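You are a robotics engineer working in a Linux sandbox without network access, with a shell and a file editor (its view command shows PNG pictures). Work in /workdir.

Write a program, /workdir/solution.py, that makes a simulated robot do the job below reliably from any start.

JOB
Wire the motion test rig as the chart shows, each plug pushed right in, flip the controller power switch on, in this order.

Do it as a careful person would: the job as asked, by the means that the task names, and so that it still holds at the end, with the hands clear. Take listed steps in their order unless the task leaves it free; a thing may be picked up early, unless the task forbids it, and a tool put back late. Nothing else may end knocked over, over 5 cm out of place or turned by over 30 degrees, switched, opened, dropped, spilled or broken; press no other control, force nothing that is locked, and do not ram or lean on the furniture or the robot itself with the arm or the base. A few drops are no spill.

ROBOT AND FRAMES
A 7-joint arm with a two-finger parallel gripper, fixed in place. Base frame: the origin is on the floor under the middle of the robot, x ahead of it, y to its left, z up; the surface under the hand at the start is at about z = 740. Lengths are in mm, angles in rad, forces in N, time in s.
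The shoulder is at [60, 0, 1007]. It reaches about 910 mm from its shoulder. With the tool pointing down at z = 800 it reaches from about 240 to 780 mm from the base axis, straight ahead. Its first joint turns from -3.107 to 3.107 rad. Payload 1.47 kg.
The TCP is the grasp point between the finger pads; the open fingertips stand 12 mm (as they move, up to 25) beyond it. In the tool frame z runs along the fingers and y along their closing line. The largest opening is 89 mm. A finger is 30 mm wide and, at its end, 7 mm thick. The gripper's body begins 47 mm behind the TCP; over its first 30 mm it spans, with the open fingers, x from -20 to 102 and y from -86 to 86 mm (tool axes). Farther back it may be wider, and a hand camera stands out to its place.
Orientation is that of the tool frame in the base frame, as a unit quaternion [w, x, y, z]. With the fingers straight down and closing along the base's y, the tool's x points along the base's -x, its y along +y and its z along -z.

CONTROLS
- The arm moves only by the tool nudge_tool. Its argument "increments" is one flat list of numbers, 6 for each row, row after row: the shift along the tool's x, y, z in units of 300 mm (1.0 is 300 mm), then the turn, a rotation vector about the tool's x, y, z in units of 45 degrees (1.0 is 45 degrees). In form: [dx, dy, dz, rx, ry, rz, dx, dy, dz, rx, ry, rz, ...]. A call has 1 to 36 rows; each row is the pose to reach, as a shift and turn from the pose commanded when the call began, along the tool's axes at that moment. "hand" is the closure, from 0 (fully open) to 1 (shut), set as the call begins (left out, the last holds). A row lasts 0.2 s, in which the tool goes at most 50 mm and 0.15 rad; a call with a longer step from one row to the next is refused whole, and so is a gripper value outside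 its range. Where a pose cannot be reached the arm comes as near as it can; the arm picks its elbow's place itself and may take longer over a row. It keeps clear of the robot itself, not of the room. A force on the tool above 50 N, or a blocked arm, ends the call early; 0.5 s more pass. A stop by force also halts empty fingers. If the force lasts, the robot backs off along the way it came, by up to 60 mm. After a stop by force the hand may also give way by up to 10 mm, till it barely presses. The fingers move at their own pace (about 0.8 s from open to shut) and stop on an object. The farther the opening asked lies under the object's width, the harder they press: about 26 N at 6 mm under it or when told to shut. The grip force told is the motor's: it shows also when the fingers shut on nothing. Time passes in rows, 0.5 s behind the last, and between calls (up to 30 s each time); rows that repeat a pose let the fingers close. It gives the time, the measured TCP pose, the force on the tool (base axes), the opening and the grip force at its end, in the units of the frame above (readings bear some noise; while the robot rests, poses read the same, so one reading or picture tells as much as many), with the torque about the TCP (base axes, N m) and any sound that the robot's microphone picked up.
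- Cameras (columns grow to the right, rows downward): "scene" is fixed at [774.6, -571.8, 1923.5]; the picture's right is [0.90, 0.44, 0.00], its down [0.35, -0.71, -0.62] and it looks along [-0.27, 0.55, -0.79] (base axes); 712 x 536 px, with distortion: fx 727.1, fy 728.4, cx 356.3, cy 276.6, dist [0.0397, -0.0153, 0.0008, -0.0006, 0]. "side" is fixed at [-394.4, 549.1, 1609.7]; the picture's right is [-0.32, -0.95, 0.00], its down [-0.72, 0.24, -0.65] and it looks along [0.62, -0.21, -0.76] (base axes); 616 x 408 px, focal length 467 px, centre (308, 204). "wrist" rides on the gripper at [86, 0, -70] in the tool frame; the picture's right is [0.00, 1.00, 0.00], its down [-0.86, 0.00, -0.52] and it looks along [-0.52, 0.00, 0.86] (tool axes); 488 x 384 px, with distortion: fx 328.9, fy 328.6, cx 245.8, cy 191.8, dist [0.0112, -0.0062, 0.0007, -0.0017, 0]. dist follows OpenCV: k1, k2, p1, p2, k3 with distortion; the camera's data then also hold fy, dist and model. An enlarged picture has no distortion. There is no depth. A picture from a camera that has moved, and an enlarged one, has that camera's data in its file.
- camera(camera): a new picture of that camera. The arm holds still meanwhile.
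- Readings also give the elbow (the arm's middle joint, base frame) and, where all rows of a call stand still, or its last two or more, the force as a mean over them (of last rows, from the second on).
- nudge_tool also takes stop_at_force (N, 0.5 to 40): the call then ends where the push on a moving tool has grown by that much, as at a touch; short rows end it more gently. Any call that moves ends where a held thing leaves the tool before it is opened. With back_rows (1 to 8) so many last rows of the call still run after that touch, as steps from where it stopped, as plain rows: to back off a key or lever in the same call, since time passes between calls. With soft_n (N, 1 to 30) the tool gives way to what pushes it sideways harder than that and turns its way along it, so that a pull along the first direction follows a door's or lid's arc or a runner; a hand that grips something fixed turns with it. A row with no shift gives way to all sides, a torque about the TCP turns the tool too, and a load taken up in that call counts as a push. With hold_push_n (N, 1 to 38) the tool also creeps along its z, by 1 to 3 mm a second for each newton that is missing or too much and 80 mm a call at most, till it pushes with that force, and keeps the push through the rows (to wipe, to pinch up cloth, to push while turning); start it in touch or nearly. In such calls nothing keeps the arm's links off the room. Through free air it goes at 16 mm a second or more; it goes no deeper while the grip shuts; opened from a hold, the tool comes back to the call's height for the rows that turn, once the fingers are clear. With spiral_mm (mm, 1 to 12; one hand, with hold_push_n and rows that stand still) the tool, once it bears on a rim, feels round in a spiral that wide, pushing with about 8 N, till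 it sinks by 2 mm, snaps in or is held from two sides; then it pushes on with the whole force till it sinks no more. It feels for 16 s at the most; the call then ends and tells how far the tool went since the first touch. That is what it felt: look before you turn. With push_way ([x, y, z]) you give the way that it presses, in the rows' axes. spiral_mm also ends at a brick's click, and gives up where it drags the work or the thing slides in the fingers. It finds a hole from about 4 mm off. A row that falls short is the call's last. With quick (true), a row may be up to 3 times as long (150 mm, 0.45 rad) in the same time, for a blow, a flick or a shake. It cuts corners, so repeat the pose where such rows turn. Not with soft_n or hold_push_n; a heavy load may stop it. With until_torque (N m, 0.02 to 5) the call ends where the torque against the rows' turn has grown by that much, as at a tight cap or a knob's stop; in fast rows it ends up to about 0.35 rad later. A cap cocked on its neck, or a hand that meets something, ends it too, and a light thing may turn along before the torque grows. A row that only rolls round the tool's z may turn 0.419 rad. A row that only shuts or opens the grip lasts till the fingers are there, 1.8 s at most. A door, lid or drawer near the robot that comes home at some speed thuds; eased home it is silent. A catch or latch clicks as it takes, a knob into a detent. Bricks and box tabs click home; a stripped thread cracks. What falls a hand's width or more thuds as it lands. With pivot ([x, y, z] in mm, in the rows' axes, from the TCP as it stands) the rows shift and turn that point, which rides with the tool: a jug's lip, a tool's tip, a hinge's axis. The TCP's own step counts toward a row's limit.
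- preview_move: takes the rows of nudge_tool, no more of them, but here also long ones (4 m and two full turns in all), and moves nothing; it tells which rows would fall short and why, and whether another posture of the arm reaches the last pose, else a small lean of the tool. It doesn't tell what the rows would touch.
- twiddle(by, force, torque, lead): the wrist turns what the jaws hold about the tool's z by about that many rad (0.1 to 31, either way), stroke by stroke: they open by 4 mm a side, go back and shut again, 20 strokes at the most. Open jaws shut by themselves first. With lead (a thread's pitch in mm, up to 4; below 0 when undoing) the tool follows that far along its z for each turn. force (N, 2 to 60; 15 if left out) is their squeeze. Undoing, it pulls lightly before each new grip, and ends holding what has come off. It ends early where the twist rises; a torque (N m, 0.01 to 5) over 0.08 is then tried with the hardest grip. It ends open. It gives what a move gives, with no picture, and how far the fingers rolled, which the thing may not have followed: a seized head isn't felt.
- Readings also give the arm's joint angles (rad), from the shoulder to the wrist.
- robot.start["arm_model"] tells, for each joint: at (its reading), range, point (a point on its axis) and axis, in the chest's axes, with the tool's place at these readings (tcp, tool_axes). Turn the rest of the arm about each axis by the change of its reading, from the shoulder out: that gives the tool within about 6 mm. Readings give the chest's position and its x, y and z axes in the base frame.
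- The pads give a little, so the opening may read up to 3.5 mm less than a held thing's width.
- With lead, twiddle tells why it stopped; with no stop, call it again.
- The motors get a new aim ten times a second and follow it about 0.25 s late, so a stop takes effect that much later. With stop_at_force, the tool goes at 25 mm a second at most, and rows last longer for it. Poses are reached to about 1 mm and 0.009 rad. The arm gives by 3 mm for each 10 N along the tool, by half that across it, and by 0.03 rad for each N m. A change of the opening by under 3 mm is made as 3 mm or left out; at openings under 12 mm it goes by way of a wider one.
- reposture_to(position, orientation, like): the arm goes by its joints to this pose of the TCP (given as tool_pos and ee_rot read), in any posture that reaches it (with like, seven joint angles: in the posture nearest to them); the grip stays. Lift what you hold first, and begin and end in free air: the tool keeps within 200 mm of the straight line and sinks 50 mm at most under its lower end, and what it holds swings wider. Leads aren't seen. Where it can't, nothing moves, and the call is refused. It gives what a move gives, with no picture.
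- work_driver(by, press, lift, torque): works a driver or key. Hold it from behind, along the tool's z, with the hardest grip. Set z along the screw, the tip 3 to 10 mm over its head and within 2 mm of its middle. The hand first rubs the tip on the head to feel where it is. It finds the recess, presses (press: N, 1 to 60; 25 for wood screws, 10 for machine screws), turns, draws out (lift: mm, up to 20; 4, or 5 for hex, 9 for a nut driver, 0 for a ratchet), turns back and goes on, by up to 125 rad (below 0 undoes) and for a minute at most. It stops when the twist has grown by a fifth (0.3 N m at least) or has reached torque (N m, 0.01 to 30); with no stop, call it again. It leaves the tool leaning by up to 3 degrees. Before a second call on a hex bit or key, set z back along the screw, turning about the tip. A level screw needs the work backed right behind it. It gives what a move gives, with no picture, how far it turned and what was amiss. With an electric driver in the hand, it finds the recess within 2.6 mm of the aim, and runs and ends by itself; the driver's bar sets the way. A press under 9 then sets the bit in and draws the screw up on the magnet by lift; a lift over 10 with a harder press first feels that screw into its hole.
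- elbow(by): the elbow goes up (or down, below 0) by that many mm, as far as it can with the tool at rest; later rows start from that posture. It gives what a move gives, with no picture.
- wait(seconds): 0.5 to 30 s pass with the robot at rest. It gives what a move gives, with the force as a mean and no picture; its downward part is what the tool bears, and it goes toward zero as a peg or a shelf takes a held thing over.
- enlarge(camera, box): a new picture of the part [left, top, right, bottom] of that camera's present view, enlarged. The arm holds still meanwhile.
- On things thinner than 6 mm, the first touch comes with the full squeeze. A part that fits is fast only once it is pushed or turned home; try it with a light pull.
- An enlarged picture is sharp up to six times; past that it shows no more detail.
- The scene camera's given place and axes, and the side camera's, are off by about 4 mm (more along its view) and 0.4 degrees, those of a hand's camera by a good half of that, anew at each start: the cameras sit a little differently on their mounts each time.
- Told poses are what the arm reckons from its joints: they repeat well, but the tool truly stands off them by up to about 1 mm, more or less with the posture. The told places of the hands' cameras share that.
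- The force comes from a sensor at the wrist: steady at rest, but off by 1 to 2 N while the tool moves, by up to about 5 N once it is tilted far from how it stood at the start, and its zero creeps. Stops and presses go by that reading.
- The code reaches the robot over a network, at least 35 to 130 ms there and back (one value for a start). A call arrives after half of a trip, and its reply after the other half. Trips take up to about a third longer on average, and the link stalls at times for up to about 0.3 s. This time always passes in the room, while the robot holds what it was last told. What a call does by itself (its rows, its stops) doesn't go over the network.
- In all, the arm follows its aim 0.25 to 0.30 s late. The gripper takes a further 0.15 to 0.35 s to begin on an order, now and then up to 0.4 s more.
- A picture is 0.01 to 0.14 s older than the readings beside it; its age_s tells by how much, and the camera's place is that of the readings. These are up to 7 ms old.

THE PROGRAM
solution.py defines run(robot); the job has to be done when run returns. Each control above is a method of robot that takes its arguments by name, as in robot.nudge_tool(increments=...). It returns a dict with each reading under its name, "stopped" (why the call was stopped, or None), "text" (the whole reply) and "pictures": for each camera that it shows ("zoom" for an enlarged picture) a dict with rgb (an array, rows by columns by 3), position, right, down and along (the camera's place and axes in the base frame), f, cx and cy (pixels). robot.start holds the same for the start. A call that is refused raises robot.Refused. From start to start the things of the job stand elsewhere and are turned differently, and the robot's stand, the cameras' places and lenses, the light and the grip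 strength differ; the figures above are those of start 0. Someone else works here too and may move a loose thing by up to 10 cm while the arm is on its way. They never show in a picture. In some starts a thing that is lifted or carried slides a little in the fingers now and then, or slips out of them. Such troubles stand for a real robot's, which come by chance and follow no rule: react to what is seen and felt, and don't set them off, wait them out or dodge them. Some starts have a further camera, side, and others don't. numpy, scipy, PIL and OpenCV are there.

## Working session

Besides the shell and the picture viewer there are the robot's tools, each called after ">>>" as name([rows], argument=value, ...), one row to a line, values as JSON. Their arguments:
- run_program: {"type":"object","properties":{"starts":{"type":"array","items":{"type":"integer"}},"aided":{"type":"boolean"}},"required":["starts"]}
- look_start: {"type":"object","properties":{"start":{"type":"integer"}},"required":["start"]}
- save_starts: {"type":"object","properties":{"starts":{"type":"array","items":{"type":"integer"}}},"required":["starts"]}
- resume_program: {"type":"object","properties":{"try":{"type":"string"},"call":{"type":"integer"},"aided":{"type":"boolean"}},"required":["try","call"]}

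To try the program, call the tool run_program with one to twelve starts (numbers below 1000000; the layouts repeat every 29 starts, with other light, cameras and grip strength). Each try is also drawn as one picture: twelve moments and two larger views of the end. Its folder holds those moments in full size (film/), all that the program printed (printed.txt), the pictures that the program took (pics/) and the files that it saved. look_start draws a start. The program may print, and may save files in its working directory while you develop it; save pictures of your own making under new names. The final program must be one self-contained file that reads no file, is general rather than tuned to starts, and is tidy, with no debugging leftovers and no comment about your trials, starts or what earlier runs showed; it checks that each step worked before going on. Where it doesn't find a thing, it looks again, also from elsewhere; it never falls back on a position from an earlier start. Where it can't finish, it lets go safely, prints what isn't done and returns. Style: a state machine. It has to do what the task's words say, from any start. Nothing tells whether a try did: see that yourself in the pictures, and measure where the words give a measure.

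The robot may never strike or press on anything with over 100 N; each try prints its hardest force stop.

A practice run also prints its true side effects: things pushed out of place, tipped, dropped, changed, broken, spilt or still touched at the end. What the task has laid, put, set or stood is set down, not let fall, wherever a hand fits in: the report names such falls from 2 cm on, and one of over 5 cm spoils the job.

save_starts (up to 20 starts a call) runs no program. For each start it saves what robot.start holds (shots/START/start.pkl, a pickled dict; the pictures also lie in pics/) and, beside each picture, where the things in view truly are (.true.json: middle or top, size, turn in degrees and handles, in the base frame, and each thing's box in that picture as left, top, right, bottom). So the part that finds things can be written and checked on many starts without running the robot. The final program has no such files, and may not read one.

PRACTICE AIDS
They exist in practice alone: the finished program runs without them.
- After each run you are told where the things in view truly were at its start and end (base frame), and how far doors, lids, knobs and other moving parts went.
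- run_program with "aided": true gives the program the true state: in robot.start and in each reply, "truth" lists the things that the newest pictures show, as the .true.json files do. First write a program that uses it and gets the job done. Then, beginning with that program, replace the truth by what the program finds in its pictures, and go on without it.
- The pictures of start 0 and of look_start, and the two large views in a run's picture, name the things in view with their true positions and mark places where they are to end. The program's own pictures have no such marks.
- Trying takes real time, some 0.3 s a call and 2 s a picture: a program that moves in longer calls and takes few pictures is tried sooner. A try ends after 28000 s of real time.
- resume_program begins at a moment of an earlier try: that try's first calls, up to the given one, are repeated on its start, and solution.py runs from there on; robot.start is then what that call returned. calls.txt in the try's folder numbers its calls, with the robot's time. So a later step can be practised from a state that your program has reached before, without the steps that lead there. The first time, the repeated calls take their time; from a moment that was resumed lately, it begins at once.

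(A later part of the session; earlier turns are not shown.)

```bash
cd /workdir; cat src/80_job.py
```

```text
# ----------------------------------------------------------- state machine

SURVEY_Z = TABLE_Z + 360.0
MAX_PICKS, MAX_FAILURES = 36, 7


class Job:
    """Each state is a method that returns the next state, or None at the end."""

    def __init__(self, robot):
        self.robot, self.arm = robot, Arm(robot)
        self.kin = self.arm.kin
        self.rig = self.table = None
        self.filled = []            # sockets with their plug pushed home
        self.tries = Counter()      # of each step
        self.failures = Counter()   # at each socket
        self.mirages = []           # places where a closer look showed no plug
        self.slides = {socket: [] for socket in SOCKET_COLOUR}    # those made for each socket's plug
        self.reseated = set()       # sockets whose plug has been pushed home a second time
        self.missed = set()         # sockets whose plug got away from the fingers where it lies
        self.misfits = [np.zeros(3)]    # of the sockets as felt, against the rig as now reckoned
        self.socket = self.plug = self.grasp = self.hold = None
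        self.switched = False

    def again(self, step, limit):
        self.tries[step] += 1
        return self.tries[step] <= limit

    @property
    def ahead(self):
        return level(self.rig.heading)

    def reach_upright(self, position, axes):
        """Travel high up to this pose, arriving with the elbow upright."""
        arm, joints = self.arm, self.kin.posture(position, axes)
        if joints is not None and abs(arm.joints[2]) > 1.3:
            if arm.position[2] < SURVEY_Z - 40:
                arm.travel(at_height(arm.position, TRAVEL_Z), arm.axes)
                arm.travel(position, axes)
            arm.reposture(position, axes, joints)
        return arm.travel(position, axes)

    def overview(self, places):
        """Pictures of the table in front of the rig, from these places (u, v)."""
        views, axes = [], tool_axes(self.rig.heading, 0.35)
        for u, v in places:
            go = self.reach_upright if abs(u) < 150 else self.arm.travel
            go(self.rig.world([u, v, SURVEY_Z]), axes)
            views.append(self.arm.look())
        return views

    # ------------------------------------------------------------- the rig

    def find_rig(self):
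        views = [View(picture) for picture in self.robot.start["pictures"].values()]
        self.rig = locate_rig(views)
        for azimuth in self.kin.azimuth(self.arm.position) + np.array([0, 0.6, 1.2, -0.6, -1.2]):
            if self.rig is None:
                self.arm.travel(at_height(self.kin.shoulder + 400 * level(azimuth), SURVEY_Z), tool_axes(azimuth, 0.7))
                views.append(self.arm.look())
                self.rig = locate_rig(views)
        return self.finish if self.rig is None else self.measure_sockets

    def measure_sockets(self):
        arm, rough = self.arm, self.rig
        arm.set_opening(FULL_OPENING)
        views = self.overview([(50, -165), (-200, -165)])
        arm.brown = brown_in(views, rough)
        for u in np.array([-170, -20, 130, 280]) + 35 * self.tries["sockets"]:
            position = rough.world([u, -120, TRAVEL_Z])
            facing = rough.heading + min(0, wrap(self.kin.azimuth(position) - 0.15 - rough.heading))
            arm.travel(position, tool_axes(facing + np.pi, -0.15))
            views.append(arm.look())
        if not arm.mount.any():
            arm.mount = fit_mount(views)
            views = [arm.remount(view) for view in views]
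        rig = measure_rig(views[2:], rough)
        if rig is not None:
            rig.sockets = {**rough.sockets, **rig.sockets}
            self.rig = rig
        if len(self.rig.sockets) == len(SOCKET_COLOUR):
            return self.survey
        return self.measure_sockets if self.again("sockets", 3) else self.finish

    # ---------------------------------------------------------- the choice

    def survey(self):
        if len(self.filled) == len(SOCKET_COLOUR):
            return self.inspect
        if not self.again("pick", MAX_PICKS):
            return self.finish
        self.arm.travel(at_height(self.arm.position, max(self.arm.position[2], TRAVEL_Z)), self.arm.axes)
        self.arm.set_opening(FULL_OPENING)
        places = [(-290, -140), (50, -165), (390, -135)]
        if self.rig.local(self.arm.position)[0] > 50:
            places.reverse()
        self.table = Table(self.overview(places), self.rig, self.filled, self.mirages)
        return self.choose

    def choose(self):
        pairs, options = pairings(self.table), []
        forecast = Forecast(self.table, pairs)
        for plug, socket in pairs:
            if self.failures[socket] < MAX_FAILURES:
                grasp = self.way_to_take(plug, socket)
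                cost = (1.5 if grasp is None else 0.15 * grasp.cost) + 1.5 * self.failures[socket]
                options.append((cost + forecast.cost(socket, forecast.filled), socket, plug))
        if not options:
            return self.survey if self.again("survey", 3) else self.finish
        _, self.socket, self.plug = min(options, key=lambda option: option[0])
        return self.aim

    def way_to_take(self, plug, socket):
        if plug.score < 0.8:
            return None
        return plan_grasp(self.kin, self.table, plug, socket, boldness=len(self.slides[socket]) % 4,
                          max_roll=0.2 if socket in self.missed else 0.3)

    def failed(self):
        self.failures[self.socket] += 1
        return self.survey

    def hover(self, plug):
        """Put the camera over a plug."""
        for pitch in (0.0, 0.2, 0.4):
            position = at_height(plug.middle - level(plug.heading) * (10 + 150 * pitch), TRAVEL_Z)
            axes = tool_axes(plug.heading, pitch)
            if self.kin.posture(position, axes) is not None:
                return self.arm.travel(position, axes)
        azimuth = self.kin.azimuth(plug.middle)
        return self.arm.travel(at_height(plug.middle - 150 * level(azimuth), TRAVEL_Z), tool_axes(azimuth, 0.7))

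    def aim(self):
        """Look at the chosen plug from close by, and settle how to take it."""
        for look in range(3):
            guess = self.plug
            if not self.hover(guess):
                break
            view = self.arm.look_closely(guess.middle, 1.7) if guess.score else self.arm.look()
            near = Table([view], self.rig, self.filled)
            plug = min(near.plugs_of(guess.colour), key=lambda p: np.linalg.norm(p.middle - guess.middle), default=None)
            moved = np.inf if plug is None else np.linalg.norm(plug.middle - guess.middle)
            if moved > 120 and not look:
                gone = guess.score > 0.95 and all(np.linalg.norm(guess.middle - place) > 15 for place in self.mirages)
                self.mirages.append(guess.middle)
                return self.failed() if gone else self.slide
            if look and (moved > 25 or plug.score < min(guess.score, 0.8)):
                break
            near.fill_in(self.table, view, without=guess)
            self.table, self.plug = near, plug
            if plug.score > 0.8 and guess.score and moved < 25 and abs(wrap(plug.heading - guess.heading)) < 0.6:
                self.grasp = self.way_to_take(plug, self.socket)
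                return self.slide if self.grasp is None else self.grip
        return self.slide

    # ------------------------------------------------------------ handling

    def approach(self, grasp):
        """Bring the fingers to just over their place; True if they got there."""
        arm, position = self.arm, grasp.position
        arm.set_opening(grasp.opening)
        return (arm.travel(position + grasp.upward * (TRAVEL_Z - position[2]), grasp.axes)
                and arm.move(position + 24 * grasp.upward, step=12, stop_at_force=8) and arm.settle())

    def descend(self, grasp):
        """Bring the open fingers down round a plug; True if they got there."""
        arm, position = self.arm, grasp.position
        if not self.approach(grasp):
            return False
        if not arm.move(position, step=4, stop_at_force=3.5):
            arm.move(arm.position + 0.6 * grasp.upward)
        return (arm.position - position) @ grasp.upward < max(1.5, 6.5 - grasp.lift)

    def withdraw(self, upward=UP):
        """Raise the empty hand; should a cord catch on it, give way and open."""
        arm = self.arm
        arm.move(arm.position + 25 * upward, step=8)
        for _ in range(3):
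            rest = arm.force
            if arm.move(at_height(arm.position, max(arm.position[2], TRAVEL_Z)), step=5, stop_at_force=7):
                return
            arm.move(arm.position + 40 * unit(arm.force - rest - 0.5 * UP), step=5, stop_at_force=10)
            arm.set_opening(45)

    def holding(self):
        return -2.5 < self.arm.opening - PLUG_WIDTH[self.plug.colour] < 4.0

    def shut_on(self, grasp):
        """Shut the fingers.  A rolled hand can sink further once they are nearly shut."""
        if abs(grasp.roll) > 0.15:
            nearly = PLUG_WIDTH[self.plug.colour] + 3
            room = (grasp.opening - nearly) / 2 * np.tan(abs(grasp.roll)) + 1
            self.arm.set_opening(nearly)
            if not self.arm.move(self.arm.position - room * grasp.upward, step=1.5, stop_at_force=3):
                self.arm.move(self.arm.position + 0.6 * grasp.upward)
        self.arm.set_opening(0)

    def grip(self):
        arm, grasp = self.arm, self.grasp
        if self.descend(grasp):
            self.shut_on(grasp)
            if self.holding():
                self.hold = hold_of(grasp, arm.measured()[0])
                return self.lift
            missed = arm.opening < 8
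            arm.set_opening(grasp.opening)
            if missed:
                self.missed.add(self.socket)
                self.withdraw(grasp.upward)
                return self.failed()
        self.withdraw(grasp.upward)
        return self.slide

    def held_face(self):
        return self.arm.position + self.arm.axes @ self.hold.face

    @property
    def pull(self):
        """How hard the held plug's cord may be drawn: harder each time it has caught."""
        return min(7 + 4 * self.tries["caught", self.socket], 19)

    def lift(self):
        """Raise the plug and bring it clear of the rig, with the hand upright."""
        face, heading = self.held_face() + 14 * self.grasp.upward, self.plug.heading
        u, v, _ = self.rig.local(face)
        clear = self.rig.world([u, min(v, CARRY_V), TABLE_Z + 28])
        path = [(self.arm.position + 14 * self.grasp.upward, self.arm.axes), self.hold.pose(clear, heading)]
        if not self.arm.follow(path, step=10, stop_at_force=self.pull) or not self.holding():
            return self.let_go
        if self.plug.colour in SQUARE_TIPPED and self.arm.opening < PLUG_HEIGHT + 0.55:
            return self.turn_over
        return self.carry if can_insert(self.kin, self.rig, self.socket, self.hold) else self.lay_aside

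    def carry(self):
        arm, rig = self.arm, self.rig
        u = rig.u_of(self.socket)
        raised = arm.position + UP * (CARRY_Z - self.held_face()[2])
        if not (arm.move(raised, step=10, stop_at_force=self.pull)
                and arm.follow(arm.arc(*self.hold.pose(rig.world([u, CARRY_V, CARRY_Z]), rig.heading))
                               + [self.hold.pose(rig.world([u, -55, CARRY_Z]), rig.heading)],
                               step=15, swing=0.1, stop_at_force=self.pull)):
            return self.let_go
        self.tries["push"] = 0
        return self.check_hold

    def see_hold(self):
        """Update how the plug sits in the hand; False if it does not show there."""
        view = self.arm.look_closely(self.held_face() - 4 * self.arm.axes[:, 0], 3.0)
        hold, plainness = fit_held(view, self.plug.colour, self.hold)
        if plainness < (0.45 if abs(hold.pitch - self.hold.pitch) < 0.1 else 0.55):
            return False
        self.hold = Hold(hold.face, hold.pitch if abs(hold.pitch - self.hold.pitch) > 0.03 else self.hold.pitch,
                         hold.roll if abs(hold.roll) > 0.04 and self.plug.colour in SQUARE_TIPPED else 0.0)
        return True

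    def check_hold(self):
        if not self.holding():
            return self.let_go
        self.plug = Plug(self.plug.colour, at_height(self.held_face(), LYING_Z), self.rig.heading)
        if self.see_hold() and can_insert(self.kin, self.rig, self.socket, self.hold):
            return self.insert
        self.failures[self.socket] += 1
        return self.lay_aside

    def push_home(self):
        """Press along the socket's axis, giving way sideways, and ease off again."""
        self.arm.press(self.ahead, 38, 11, soft_n=3)
        self.arm.press(self.ahead, 2, 7, soft_n=3)

    def gap(self):
        return (self.rig.sockets[self.socket] - self.held_face()) @ self.ahead

    def insert(self):
        """Push the plug in till it is heard to snap; after a miss, feel round for the hole."""
        arm, tip, snaps = self.arm, TIPS[self.plug.colour][0], self.arm.snaps
        aside = (0, 0, 2, -2)[self.tries["push"]] * self.rig.axes[0]
        home, axes = self.hold.pose(self.rig.sockets[self.socket] + aside, self.rig.heading)
        before = home - (tip + 7) * self.ahead
        if (arm.follow([(before - 6 * self.ahead + 10 * UP, axes), (before, axes)], step=8, stop_at_force=self.pull)
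                and arm.settle() and self.holding()):
            arm.move(home, step=2, stop_at_force=4)
            if self.tries["push"]:
                arm.press(self.ahead, 34, 3, spiral_mm=5)
            if not self.tries["push"] or (arm.snaps == snaps and self.gap() < tip - 2):
                self.push_home()
            if arm.snaps > snaps:
                self.learn_rig()
                return self.release
        return self.back_off

    def back_off(self):
        """Draw the plug back from a socket that it did not snap into."""
        arm, rig = self.arm, self.rig
        arm.move(arm.position - max(25 - self.gap(), 3) * self.ahead, step=5, stop_at_force=38)
        if arm.opening < 9:
            return self.release    # it stayed in the socket: the inspection will tell how far
        if not arm.move(*self.hold.pose(rig.world([rig.u_of(self.socket), -55, CARRY_Z]), rig.heading),
                        step=8, stop_at_force=8):
            return self.let_go
        if self.again("push", 3):
            return self.check_hold
        self.failures[self.socket] += 1
        return self.lay_aside

    def learn_rig(self):
        """Shift the rig to where its sockets have been felt to be."""
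        self.misfits.append(at_height(self.held_face() - self.rig.sockets[self.socket], 0))
        shift = np.median(self.misfits, 0)
        self.rig, self.misfits = self.rig.shifted(shift), [misfit - shift for misfit in self.misfits]

    def release(self):
        self.arm.set_opening(24)
        self.withdraw()
        self.filled.append(self.socket)
        print(f"{self.plug.colour} plug is in {self.socket}")
        return self.survey

    # ------------------------------------------------------------ recovery

    def put_down(self):
        """Lower the hand till the plug or the fingers meet the table, and open."""
        arm = self.arm
        if arm.opening > 1.5:
            drop = (arm.position + hand_points(26) @ arm.axes.T)[:, 2].min() - TABLE_Z - 1
            arm.move(arm.position - UP * drop, step=4, stop_at_force=3.5)
        arm.set_opening(26)
        if arm.axes[2, 2] > -0.8:    # a hand on its side first draws back from under the plug
            arm.move(arm.position - 25 * arm.axes[:, 2], step=5)
        self.withdraw()

    def let_go(self):
        """The plug slipped out or its cord is caught."""
        self.tries["caught", self.socket] += self.holding()
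        self.put_down()
        return self.failed()

    def lay_aside(self):
        """Lay the held plug where it can be taken better."""
        arm = self.arm
        spot = free_spot(self.kin, self.table, self.plug, self.hold, self.socket)
        over = at_height(spot.face, self.held_face()[2])
        arm.follow(arm.arc(*self.hold.pose(over, spot.heading)), step=15, swing=0.1, stop_at_force=7)
        self.put_down()
        return self.survey

    def turn_over(self):
        """A square tip that stands on edge does not fit.  The bend that a cord keeps behind its
        plug decides how the plug lies: bend it anew with the plug rolled, and lay it down so."""
        arm = self.arm
        top, away, heading, bent, laid = plan_turn_over(self.kin, self.rig, self.socket, self.hold)
        below = Plug(self.plug.colour, at_height(top, LYING_Z), heading)
        spot = free_spot(self.kin, self.table, below, laid, self.socket)
        self.failures[self.socket] += 1
        if (arm.move(at_height(arm.position, TABLE_Z + 90), step=10, stop_at_force=self.pull)
                and arm.follow(arm.arc(*self.hold.pose(top, heading)) + [bent.pose(top, heading)],
                               step=15, swing=0.1, stop_at_force=self.pull)):
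            if other_end(self.socket) in self.filled:
                arm.move(arm.position + 170 * away, step=5, stop_at_force=2)
            arm.follow([bent.pose(top, heading), laid.pose(spot.face + 20 * UP, heading)], step=10, stop_at_force=7)
        self.put_down()
        return self.survey

    def slide(self):
        """Bear on a plug that cannot be taken, or on its cord, and slide it out into the open."""
        if self.rig.local(self.plug.middle)[1] < EDGE_V:
            return self.haul
        arm, plan = self.arm, plan_slide(self.kin, self.table, self.plug, self.socket, self.slides[self.socket])
        if plan is None:
            return self.failed()
        self.slides[self.socket].append(plan)
        self.missed.discard(self.socket)
        press, shift = plan
        if not self.approach(press) or arm.move(press.position, step=2, stop_at_force=2.5):
            self.withdraw()
            return self.failed()
        arm.move(arm.position - 2.2 * UP)
        arm.move(arm.position + shift, step=3.7, stop_at_force=11)
        self.withdraw()
        self.failures[self.socket] += 0.3
        return self.survey

    def haul(self):
        """Pinch the cord of a plug that hangs over the table's edge, and lift the plug back."""
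        arm, plan = self.arm, plan_haul(self.kin, self.table, self.plug)
        if plan is not None and self.descend(plan[0]):
            arm.set_opening(0)
            rest, top = plan[1], arm.position + 90 * self.ahead + 150 * UP
            if arm.opening > 1.5:
                arm.follow([(arm.position + 30 * UP, arm.axes), (top, arm.axes), (top, rest.axes),
                            (rest.position + 15 * UP, rest.axes)], step=10, swing=0.1, stop_at_force=7)
        self.put_down()
        return self.failed()

    # ------------------------------------------------------------- the end

    def inspect(self):
        """See from above that every plug still sits as far in as the others."""
        arm, rig, gaps = self.arm, self.rig, {}
        arm.set_opening(26)
        for socket in sorted(self.filled, key=rig.u_of):
            if abs(rig.local(arm.position) - [rig.u_of(socket), -82, TRAVEL_Z]).max() > 50:
                arm.travel(rig.world([rig.u_of(socket) + 40, -82, TRAVEL_Z]), tool_axes(rig.heading, 0.35))
            gaps[socket] = gap_at_socket(arm.look_closely(rig.sockets[socket] - 18 * self.ahead, 4.0), rig, socket)
        self.filled = [socket for socket in self.filled if gaps[socket] is not None]
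        if len(self.filled) < len(SOCKET_COLOUR):
            return self.survey
        self.socket = max(gaps, key=lambda socket: gaps[socket] - 5 * (socket in self.reseated))
        gap = gaps[self.socket] - np.median(list(gaps.values()))
        if gap < (6.5 if self.socket in self.reseated else 1.5):
            return self.flip_switch
        self.plug = Plug(SOCKET_COLOUR[self.socket], rig.sockets[self.socket] - gap * self.ahead, rig.heading)
        if self.again("reseat", 3):
            return self.reseat
        self.filled.remove(self.socket)
        return self.finish

    def reseat(self):
        """Take a plug that stands out of its socket and push it home."""
        arm = self.arm
        grasp = Grasp(self.plug, 0.22, 0.0, 24, 6, SOCKET_Z - TABLE_Z - 8)
        if self.descend(grasp):
            arm.set_opening(0)
            if self.holding():
                self.push_home()
                self.reseated.add(self.socket)
            arm.set_opening(24)
        self.withdraw()
        return self.inspect

    def flip_switch(self):
        """Push the lever over with a finger's inner face, then feel that it stays there."""
        arm, rig = self.arm, self.rig

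        def place(v, height=101):
            return rig.world([0, v, TABLE_Z + height])

        arm.travel(at_height(arm.position, TRAVEL_Z), arm.axes)
        arm.set_opening(44)
        if (arm.travel(place(25, TRAVEL_Z - TABLE_Z), tool_axes(rig.heading - np.pi / 2))
                and arm.move(place(25), step=10, stop_at_force=5)):
            arm.move(place(53), step=2, stop_at_force=38)
            arm.move(place(38), step=5)
            touched = not arm.move(place(60), step=1.5, stop_at_force=3)
            self.switched = touched and rig.local(arm.position)[1] > 49
            arm.move(place(40), step=5)
        self.withdraw()
        return self.flip_switch if not self.switched and self.again("switch", 2) else self.finish

    def finish(self):
        if self.rig is not None:
            self.arm.travel(self.rig.world([50, -165, SURVEY_Z - 100]), tool_axes(self.rig.heading, 0.35))
        for socket, colour in SOCKET_COLOUR.items():
            if socket not in self.filled:
                print(f"not done: {colour} plug into {socket}")
        print("the controller is switched on" if self.switched else "not done: power switch")
        return None


def run(robot):
    job = Job(robot)
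    state = job.find_rig
    while state is not None:
        state = state()
```

```bash
cd /workdir; cat src/70_plan.py
```

```text
# ---------------------------------------------------------------- planning

CARRY_Z = SOCKET_Z + 13.0
CARRY_V = -85.0
CORD_SPAN = 320.0    # how far a cord reaches without strain
SLIDES = (30, 50, 75, 100, 130)
FINGERTIPS = (-PAD_HALF - 2, PAD_HALF + 2), (-1, PAD_THICKNESS + 2)    # the room that they need, shut
PITCHES = (0.0, 0.12, 0.22, 0.34)
WAYS_TO_GRASP = (    # opening, setback, lift, cost
    (26, 5, 1.8, 0.0), (21, 5, 1.8, 0.3), (21, 11, 1.8, 0.9), (21, -7, 1.8, 0.6),
    (24, 5, 6.0, 1.5), (21, 11, 6.0, 2.4), (21, -7, 6.0, 1.8))


@dataclass
class Grasp:
    """How the hand comes down on a plug or a cord."""
    target: Plug
    pitch: float
    roll: float
    opening: float
    setback: float    # of the pads behind the plug's face
    lift: float       # of the fingertips over the table
    cost: float = 0.0

    @property
    def axes(self):
        return tool_axes(self.target.heading, self.pitch, self.roll)

    @property
    def upward(self):
        return turn(level(self.target.heading), self.roll) @ UP

    @property
    def position(self):
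        axes, outer = self.axes, self.opening / 2 + PAD_THICKNESS
        position = self.target.face - level(self.target.heading) * self.setback - axes @ [PAD_HALF, 0, FINGER_REACH]
        lowest = position[2] + min(axes[2] @ [-PAD_HALF, y, FINGER_REACH] for y in (-outer, outer))
        return position + self.upward * (TABLE_Z + self.lift - lowest) / self.upward[2]


def hold_of(grasp, position):
    return Hold((grasp.target.face - position) @ grasp.axes * [1, 0, 1], grasp.pitch)


def can_insert(kin, rig, socket, hold, margin=0.0):
    position, axes = hold.pose(rig.sockets[socket] + margin * level(rig.heading), rig.heading)
    return (gap_to(BLOCKS, rig.local(position + hand_points(14) @ axes.T)) > 0.3
            and kin.posture(position + 5 * level(rig.heading), axes) is not None)


def cords_in_way(table, grasp):
    """The area of cord that the fingers would land on, pinch or shut in."""
    plug, half = grasp.target, PLUG_WIDTH[grasp.target.colour] / 2
    along, outer = (-grasp.setback - 2 * PAD_HALF - 1, -grasp.setback + 1), grasp.opening / 2 + PAD_THICKNESS + 1
    raised = (table.cords_at(plug, along, (-1, half + 2), raised=True)
              + table.cords_at(plug, along, (half + 2, outer - 3), raised=True) / 3)
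    if grasp.lift > 2 * CORD_RADIUS:
        return raised
    return (raised + table.cords_at(plug, along, (half + 1, half + 9), plug.colour)
            + table.cords_at(plug, along, (half + 9, outer)))


def fits(kin, table, grasp, ignore=None):
    return (table.clearance(grasp.position, grasp.axes, grasp.opening, ignore) > 1
            and kin.posture(grasp.position, grasp.axes) is not None)


def plan_grasp(kin, table, plug, socket, boldness=0, max_roll=0.3):
    """The best way to take this plug, or None; the bolder, the more cord may be in the way.
    A grasp that cannot go on to the socket costs more, as the plug has to be laid down again."""
    away = -np.sign(np.sin(plug.heading - table.rig.heading))
    rolls = [away * roll for roll in (0.0, 0.1, -0.1, 0.2, -0.2, 0.28) if roll <= max_roll]
    grasps = []
    for pitch, (opening, setback, lift, cost) in itertools.product(PITCHES, WAYS_TO_GRASP):
        upright = Grasp(plug, pitch, 0.0, opening, setback, lift)
        direct = can_insert(kin, table.rig, socket, hold_of(upright, upright.position), margin=2.5)
        cords = cords_in_way(table, upright)
        if cords <= 20 + 50 * boldness:
            cost += 2 * pitch + 2.5 * (not direct) + max(cords - 20, 0) / 25
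            grasps += [Grasp(plug, pitch, roll, max(opening, 21 + 5 * abs(roll)), setback, lift - abs(roll),
                             cost + 4 * abs(roll))
                       for roll in rolls if pitch + abs(roll) < (0.23 if lift > 2 * CORD_RADIUS else 0.63)]
    return next((grasp for grasp in sorted(grasps, key=lambda g: g.cost) if fits(kin, table, grasp, plug)), None)


def awkwardness(kin, table, spot, plug):
    """How bad a place on the table is for this plug."""
    u, v, _ = table.rig.local(spot.middle)
    others = [np.linalg.norm(other.middle - spot.middle) for other in table.plugs if other is not plug]
    return (min(table.cords_at(spot, (-45, 15), (-1, 28), plug.colour), 150)
            + 0.5 * min(table.cords_at(spot, (-60, 30), (-1, 42), plug.colour), 100)
            + 3 * max(0, v + 105) + 5 * max(0, -225 - v) + 4 * max(0, 60 - min(others, default=60))
            + 3 * max(0, np.linalg.norm((spot.middle - kin.shoulder)[:2]) - 640))


def overstretch(table, socket, point, length):
    """By how much a point is too far from the lead's plugged-in end for this length of cord."""
    if other_end(socket) not in table.filled:
        return 0.0
    anchor = table.rig.sockets[other_end(socket)] - 45 * level(table.rig.heading)
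    return max(0.0, np.linalg.norm((point - anchor)[:2]) - length)


def presses_on_plug(table, plug):
    """Ways to bear on the plug's top with the shut fingertips."""
    for quarter in range(4):
        long, wide = (PAD_HALF, PAD_THICKNESS)[::-1 if quarter % 2 else 1]
        ends = [s * (long + reach) for s in (-1, 1) for reach in (-3, 1, 4)]
        for x, y in itertools.product([0] + ends, (0, wide - 2, 2 - wide)):
            spot = Plug(plug.colour, plug.middle + turn(UP, plug.heading) @ [x, y, 0],
                        plug.heading + quarter * np.pi / 2)
            if table.cords_at(spot, *FINGERTIPS, raised=True) <= 12:
                cost = 4 * max(0, abs(x) - long + 10) + 2 * abs(y)
                yield Grasp(spot, 0.0, 0.0, 0, -PAD_HALF, PLUG_HEIGHT - 3, cost), 0


def presses_on_cord(table, plug):
    """Ways to bear on the plug's cord, each with the length from there to the plug."""
    for count, place in list(enumerate(table.trace(plug)))[2:40:2]:
        span = 32 + count * TRACE_STEP
        for aside, half_turn in itertools.product((0, 4, -4), (0, np.pi)):
            spot = Plug(plug.colour, place.face + aside * level(place.heading + np.pi / 2), place.heading + half_turn)
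            if place.score and table.cords_at(spot, *FINGERTIPS, raised=True) <= 12:
                cost = 60 + 0.3 * span + 5 * abs(aside) + 2 * table.cords_at(spot, *FINGERTIPS, plug.colour)
                yield Grasp(spot, 0.0, 0.0, 0, -PAD_HALF, 1.5, cost), span


def slid(plug, press, span, shift):
    """Where the plug comes to lie, or None if its cord would only be straightened."""
    if not span:
        return Plug(plug.colour, plug.face + shift, plug.heading)
    goal = press.target.face + shift
    trail = plug.middle - goal
    if np.linalg.norm(trail) < span + 15:
        return None
    return Plug(plug.colour, goal + (span + PLUG_LENGTH / 2) * unit(trail), np.arctan2(trail[1], trail[0]))


def plan_slide(kin, table, plug, socket, earlier):
    """Where to bear on the plug or its cord and by how much to slide it, in
    another way than the earlier ones; or None."""
    presses, options = [], []
    for kind, count in ((presses_on_plug, 6 if plug.score > 0.8 else 0), (presses_on_cord, 24)):
        ranked = sorted(kind(table, plug), key=lambda p: p[0].cost + 3 * abs(kin.spin(plug.face, p[0].axes)))
        presses += itertools.islice((p for p in ranked if fits(kin, table, p[0], None if p[1] else plug)), count)
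    for (press, span), heading, length in itertools.product(presses, np.arange(0, 6.28, np.pi / 8), SLIDES):
        shift = length * level(heading)
        after, goal = slid(plug, press, span, shift), press.target.face + shift
        if after is None or not EDGE_V + 18 < table.rig.local(goal)[1] < -70:
            continue
        track = np.array([plug.middle, after.middle])
        bumped = sum(distance_to_path(other.middle, track) < min(26, np.linalg.norm(other.middle - plug.middle) - 1)
                     for other in table.plugs if other is not plug)
        swept = table.cords_at(Plug(plug.colour, press.target.face, heading), (0, length + 15), (-1, 16), plug.colour)
        repeated = sum(np.linalg.norm(old.position - press.position) < 20 and unit(way) @ unit(shift) > 0.6
                       for old, way in earlier)
        options.append((press.cost + 0.5 * length + 0.4 * swept + 150 * (bumped + repeated)
                        + awkwardness(kin, table, after, plug)
                        + 10 * overstretch(table, socket, goal, CORD_SPAN - 40 - span), press, shift))
    for _, press, shift in sorted(options, key=lambda option: option[0]):
        track = press.position + 3 * UP + np.outer(np.linspace(0, 1, 7), shift)
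        if (all(table.clearance(point, press.axes, 0, plug) > 1 for point in track)
                and kin.posture(track[-1], press.axes) is not None):
            return press, shift
    return None


def plan_haul(kin, table, plug):
    """For a plug that hangs over the table's edge: where to pinch its cord, and
    where to lay that place down again, along the rig; or None."""
    rig = table.rig

    def pinch_at(point, heading):
        return Grasp(Plug(plug.colour, point, heading), 0.0, 0.0, 22, -PAD_HALF, 0.8)

    def crowding(rest):
        spot = Plug(plug.colour, rest.target.face - 120 * rest.axes[:, 0], rest.target.heading + np.pi)
        return awkwardness(kin, table, spot, plug)

    for place in table.trace(plug)[:20]:
        pinch, (u, v, _) = pinch_at(place.face, place.heading + np.pi), rig.local(place.face)
        if (place.score and v > EDGE_V + 15 and fits(kin, table, pinch)
                and table.cords_at(place, (-18, 18), (-1, 20), plug.colour) <= 8):
            rests = [pinch_at(rig.world([u + 40 * side, depth, LYING_Z]), rig.heading + 1.9 * side)
                     for side in (-1, 1) for depth in (-200, -170)]
            return pinch, min(rests, key=crowding)
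    return None


def free_spot(kin, table, plug, hold, socket):
    """Where on the table the held plug can be laid down and taken again easily."""
    rig, best, best_cost = table.rig, plug, np.inf
    u = rig.local(plug.face)[0]
    for du, v in itertools.product(range(-120, 121, 20), range(-220, -90, 15)):
        spot = Plug(plug.colour, rig.world([u + du, v, LYING_Z]), plug.heading)
        cost = (awkwardness(kin, table, spot, plug) + 0.5 * np.linalg.norm(spot.face - plug.face)
                + 0.2 * np.linalg.norm(spot.face - rig.sockets[socket])
                + 10 * overstretch(table, socket, spot.face, CORD_SPAN - 30))
        if cost < best_cost:
            pose = hold.pose(spot.face, spot.heading)
            if table.clearance(*pose, 26, plug) > 1 and kin.posture(*pose) is not None:
                best, best_cost = spot, cost
    return best


def plan_turn_over(kin, rig, socket, hold):
    """For a plug on edge: a place some way from its lead's other socket, the way on from there,
    the plug's heading across that way, and its rolled holds in the air and at the table."""
    far = other_end(socket)
    side, plans = np.sign(rig.u_of(far) - rig.u_of(socket)), []
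    for slant, pitch in itertools.product((0.45, 0.7, 0.25), (0.0, 0.25)):
        heading = rig.heading - slant * side
        away = -side * level(heading + np.pi / 2)
        top = at_height(rig.sockets[far] - 45 * level(rig.heading) + 215 * away, TABLE_Z + 130)
        bent, laid = (Hold(hold.face, pitch, roll * side) for roll in (1.2, 0.95))
        poses = bent.pose(top, heading), bent.pose(top + 110 * away, heading), laid.pose(top - 115 * UP, heading)
        postures = [kin.posture(*pose) for pose in poses]
        plans.append((sum(joints is not None and joints[5] > 0.3 for joints in postures),
                      (top, away, heading, bent, laid)))
    return max(plans, key=lambda plan: plan[0])[1]


def other_end(socket):
    return next(name for name, _ in CHART[SOCKET_COLOUR[socket]] if name != socket)


def pairings(table):
    """Loose plugs with the sockets they should go to: a lead's left end to its
    left socket, so that the cord does not cross itself.  A plug that was not
    seen is looked for where its cord ends."""
    rig, pairs = table.rig, []
    for colour in CHART:
        sockets, plugs = table.open_sockets(colour), table.plugs_of(colour)
        known = plugs or [Plug(colour, rig.sockets[name], rig.heading)
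                          for name, _ in CHART[colour] if name not in sockets]
        if known and len(plugs) < len(sockets):
            plugs += [Plug(colour, end.face - 30 * level(end.heading), end.heading + np.pi, 0.0)
                      for end in table.trace(known[0])[-1:]]
        pairs += zip(sorted(plugs, key=lambda plug: rig.local(plug.middle)[0]), sockets)
    return pairs


def distance_to_path(point, path):
    a, run = path[:-1], np.diff(path, axis=0)
    k = np.clip(((point - a) * run).sum(1) / ((run ** 2).sum(1) + 1e-9), 0, 1)
    return np.linalg.norm(a + k[:, None] * run - point, axis=1).min()


def crosses(first, second):
    def side(a, b, c):
        return (b[0] - a[0]) * (c[1] - a[1]) > (b[1] - a[1]) * (c[0] - a[0])

    return any(side(a, b, c) != side(a, b, d) and side(c, d, a) != side(c, d, b)
               for a, b in zip(first, first[1:]) for c, d in zip(second, second[1:]))


class Forecast:
    """A rough idea, in u and v, of how the cords will come to lie: for finding
    the order in which the leads hamper each other least."""

    def __init__(self, table, pairs):
        self.rig, self.filled = table.rig, frozenset(table.filled)
        self.lying = {name: self.rig.local(plug.middle)[:2] for plug, name in pairs}
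        self.tangles = [set(pair) for pair in itertools.combinations(CHART, 2) if table.touching(*pair)]
        self.hampers, self.least = functools.cache(self.hampers), functools.cache(self.least)

    def anchor(self, socket):
        """Where a socket's cord comes down to the table."""
        return np.array([self.rig.u_of(socket), -100.0])

    def place(self, socket, anchored):
        """Where this socket's plug lies; plugging in its other end may draw it along."""
        place, anchor = self.lying[socket], self.anchor(other_end(socket))
        if not anchored or other_end(socket) in self.filled:
            return place
        return anchor + unit(place - anchor) * min(np.linalg.norm(place - anchor), CORD_SPAN - 40)

    def cord(self, colour, done):
        """A lead's path, with these of its sockets filled."""
        if len(done) == 2:
            b, a = sorted(map(self.rig.u_of, done))
            return np.array([(a, 0), (a - 10, -80), (a - 30, -145), (a - 60, -155), (b + 10, -115), (b, -60), (b, 0)])
        return np.array([point for name in done for point in (self.anchor(name) * [1, 0], self.anchor(name))]
                        + [self.place(name, bool(done)) for name, _ in CHART[colour]
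                           if name in self.lying and name not in done])

    def hampers(self, socket, anchored, colour, done):
        """How much a lead with these sockets filled hampers taking a plug to its socket."""
        own, far, place = SOCKET_COLOUR[socket], other_end(socket), self.place(socket, anchored)
        drawn = [self.lying[far], self.place(far, True)] if far in self.lying and not anchored else []
        in_way = np.interp(place[1], [-125, -90, -60], [0, 3, 8]) * sum(
            np.exp(-((place[0] - self.rig.u_of(name)) / 42) ** 4) for name in done)
        if colour == own and drawn:
            slack = max(0, 230 - np.linalg.norm(drawn[1] - self.anchor(socket)))
            risk = np.interp(drawn[1][1], [-240, -190, -110, -60], [3, 1, 1, 3])    # of the edge and of the rig
            return np.linalg.norm(drawn[1] - drawn[0]) / 250 + risk * slack / 100
        goal = self.anchor(socket) * [1, 0.7]
        if {own, colour} in self.tangles and len(done) < 2:    # a long way drags the loose lead along
            in_way += max(0, np.linalg.norm(place - goal) - 200) / 60
            if drawn:
                in_way += np.linalg.norm(drawn[1] - drawn[0]) / 150
        if colour == own or not done:
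            return in_way
        other = self.cord(colour, done)
        covers = 2.5 * np.exp(-(distance_to_path(place, other[1:]) / 25) ** 2) if len(other) > 2 else 0.0
        cords = self.cord(own, self.filled & {far}), self.cord(own, [far] * anchored)
        hooks = any(crosses(other, cord) for cord in cords) and crosses(other, [place, goal])
        drag = distance_to_path(goal, other)
        return (in_way + covers + 2 * crosses(other, drawn)
                + (5 + drag / 25 if hooks else 0.3) * (len(done) == 1) + (1 + drag / 70) * (hooks and len(done) == 2))

    def cost(self, socket, filled):
        """The hindrance now and later if this socket is filled next."""
        return self.least(filled | {socket}) + sum(
            self.hampers(socket, other_end(socket) in filled, colour, filled.intersection(dict(ends)))
            for colour, ends in CHART.items())

    def least(self, filled):
        return min((self.cost(socket, filled) for socket in self.lying if socket not in filled), default=0.0)
```

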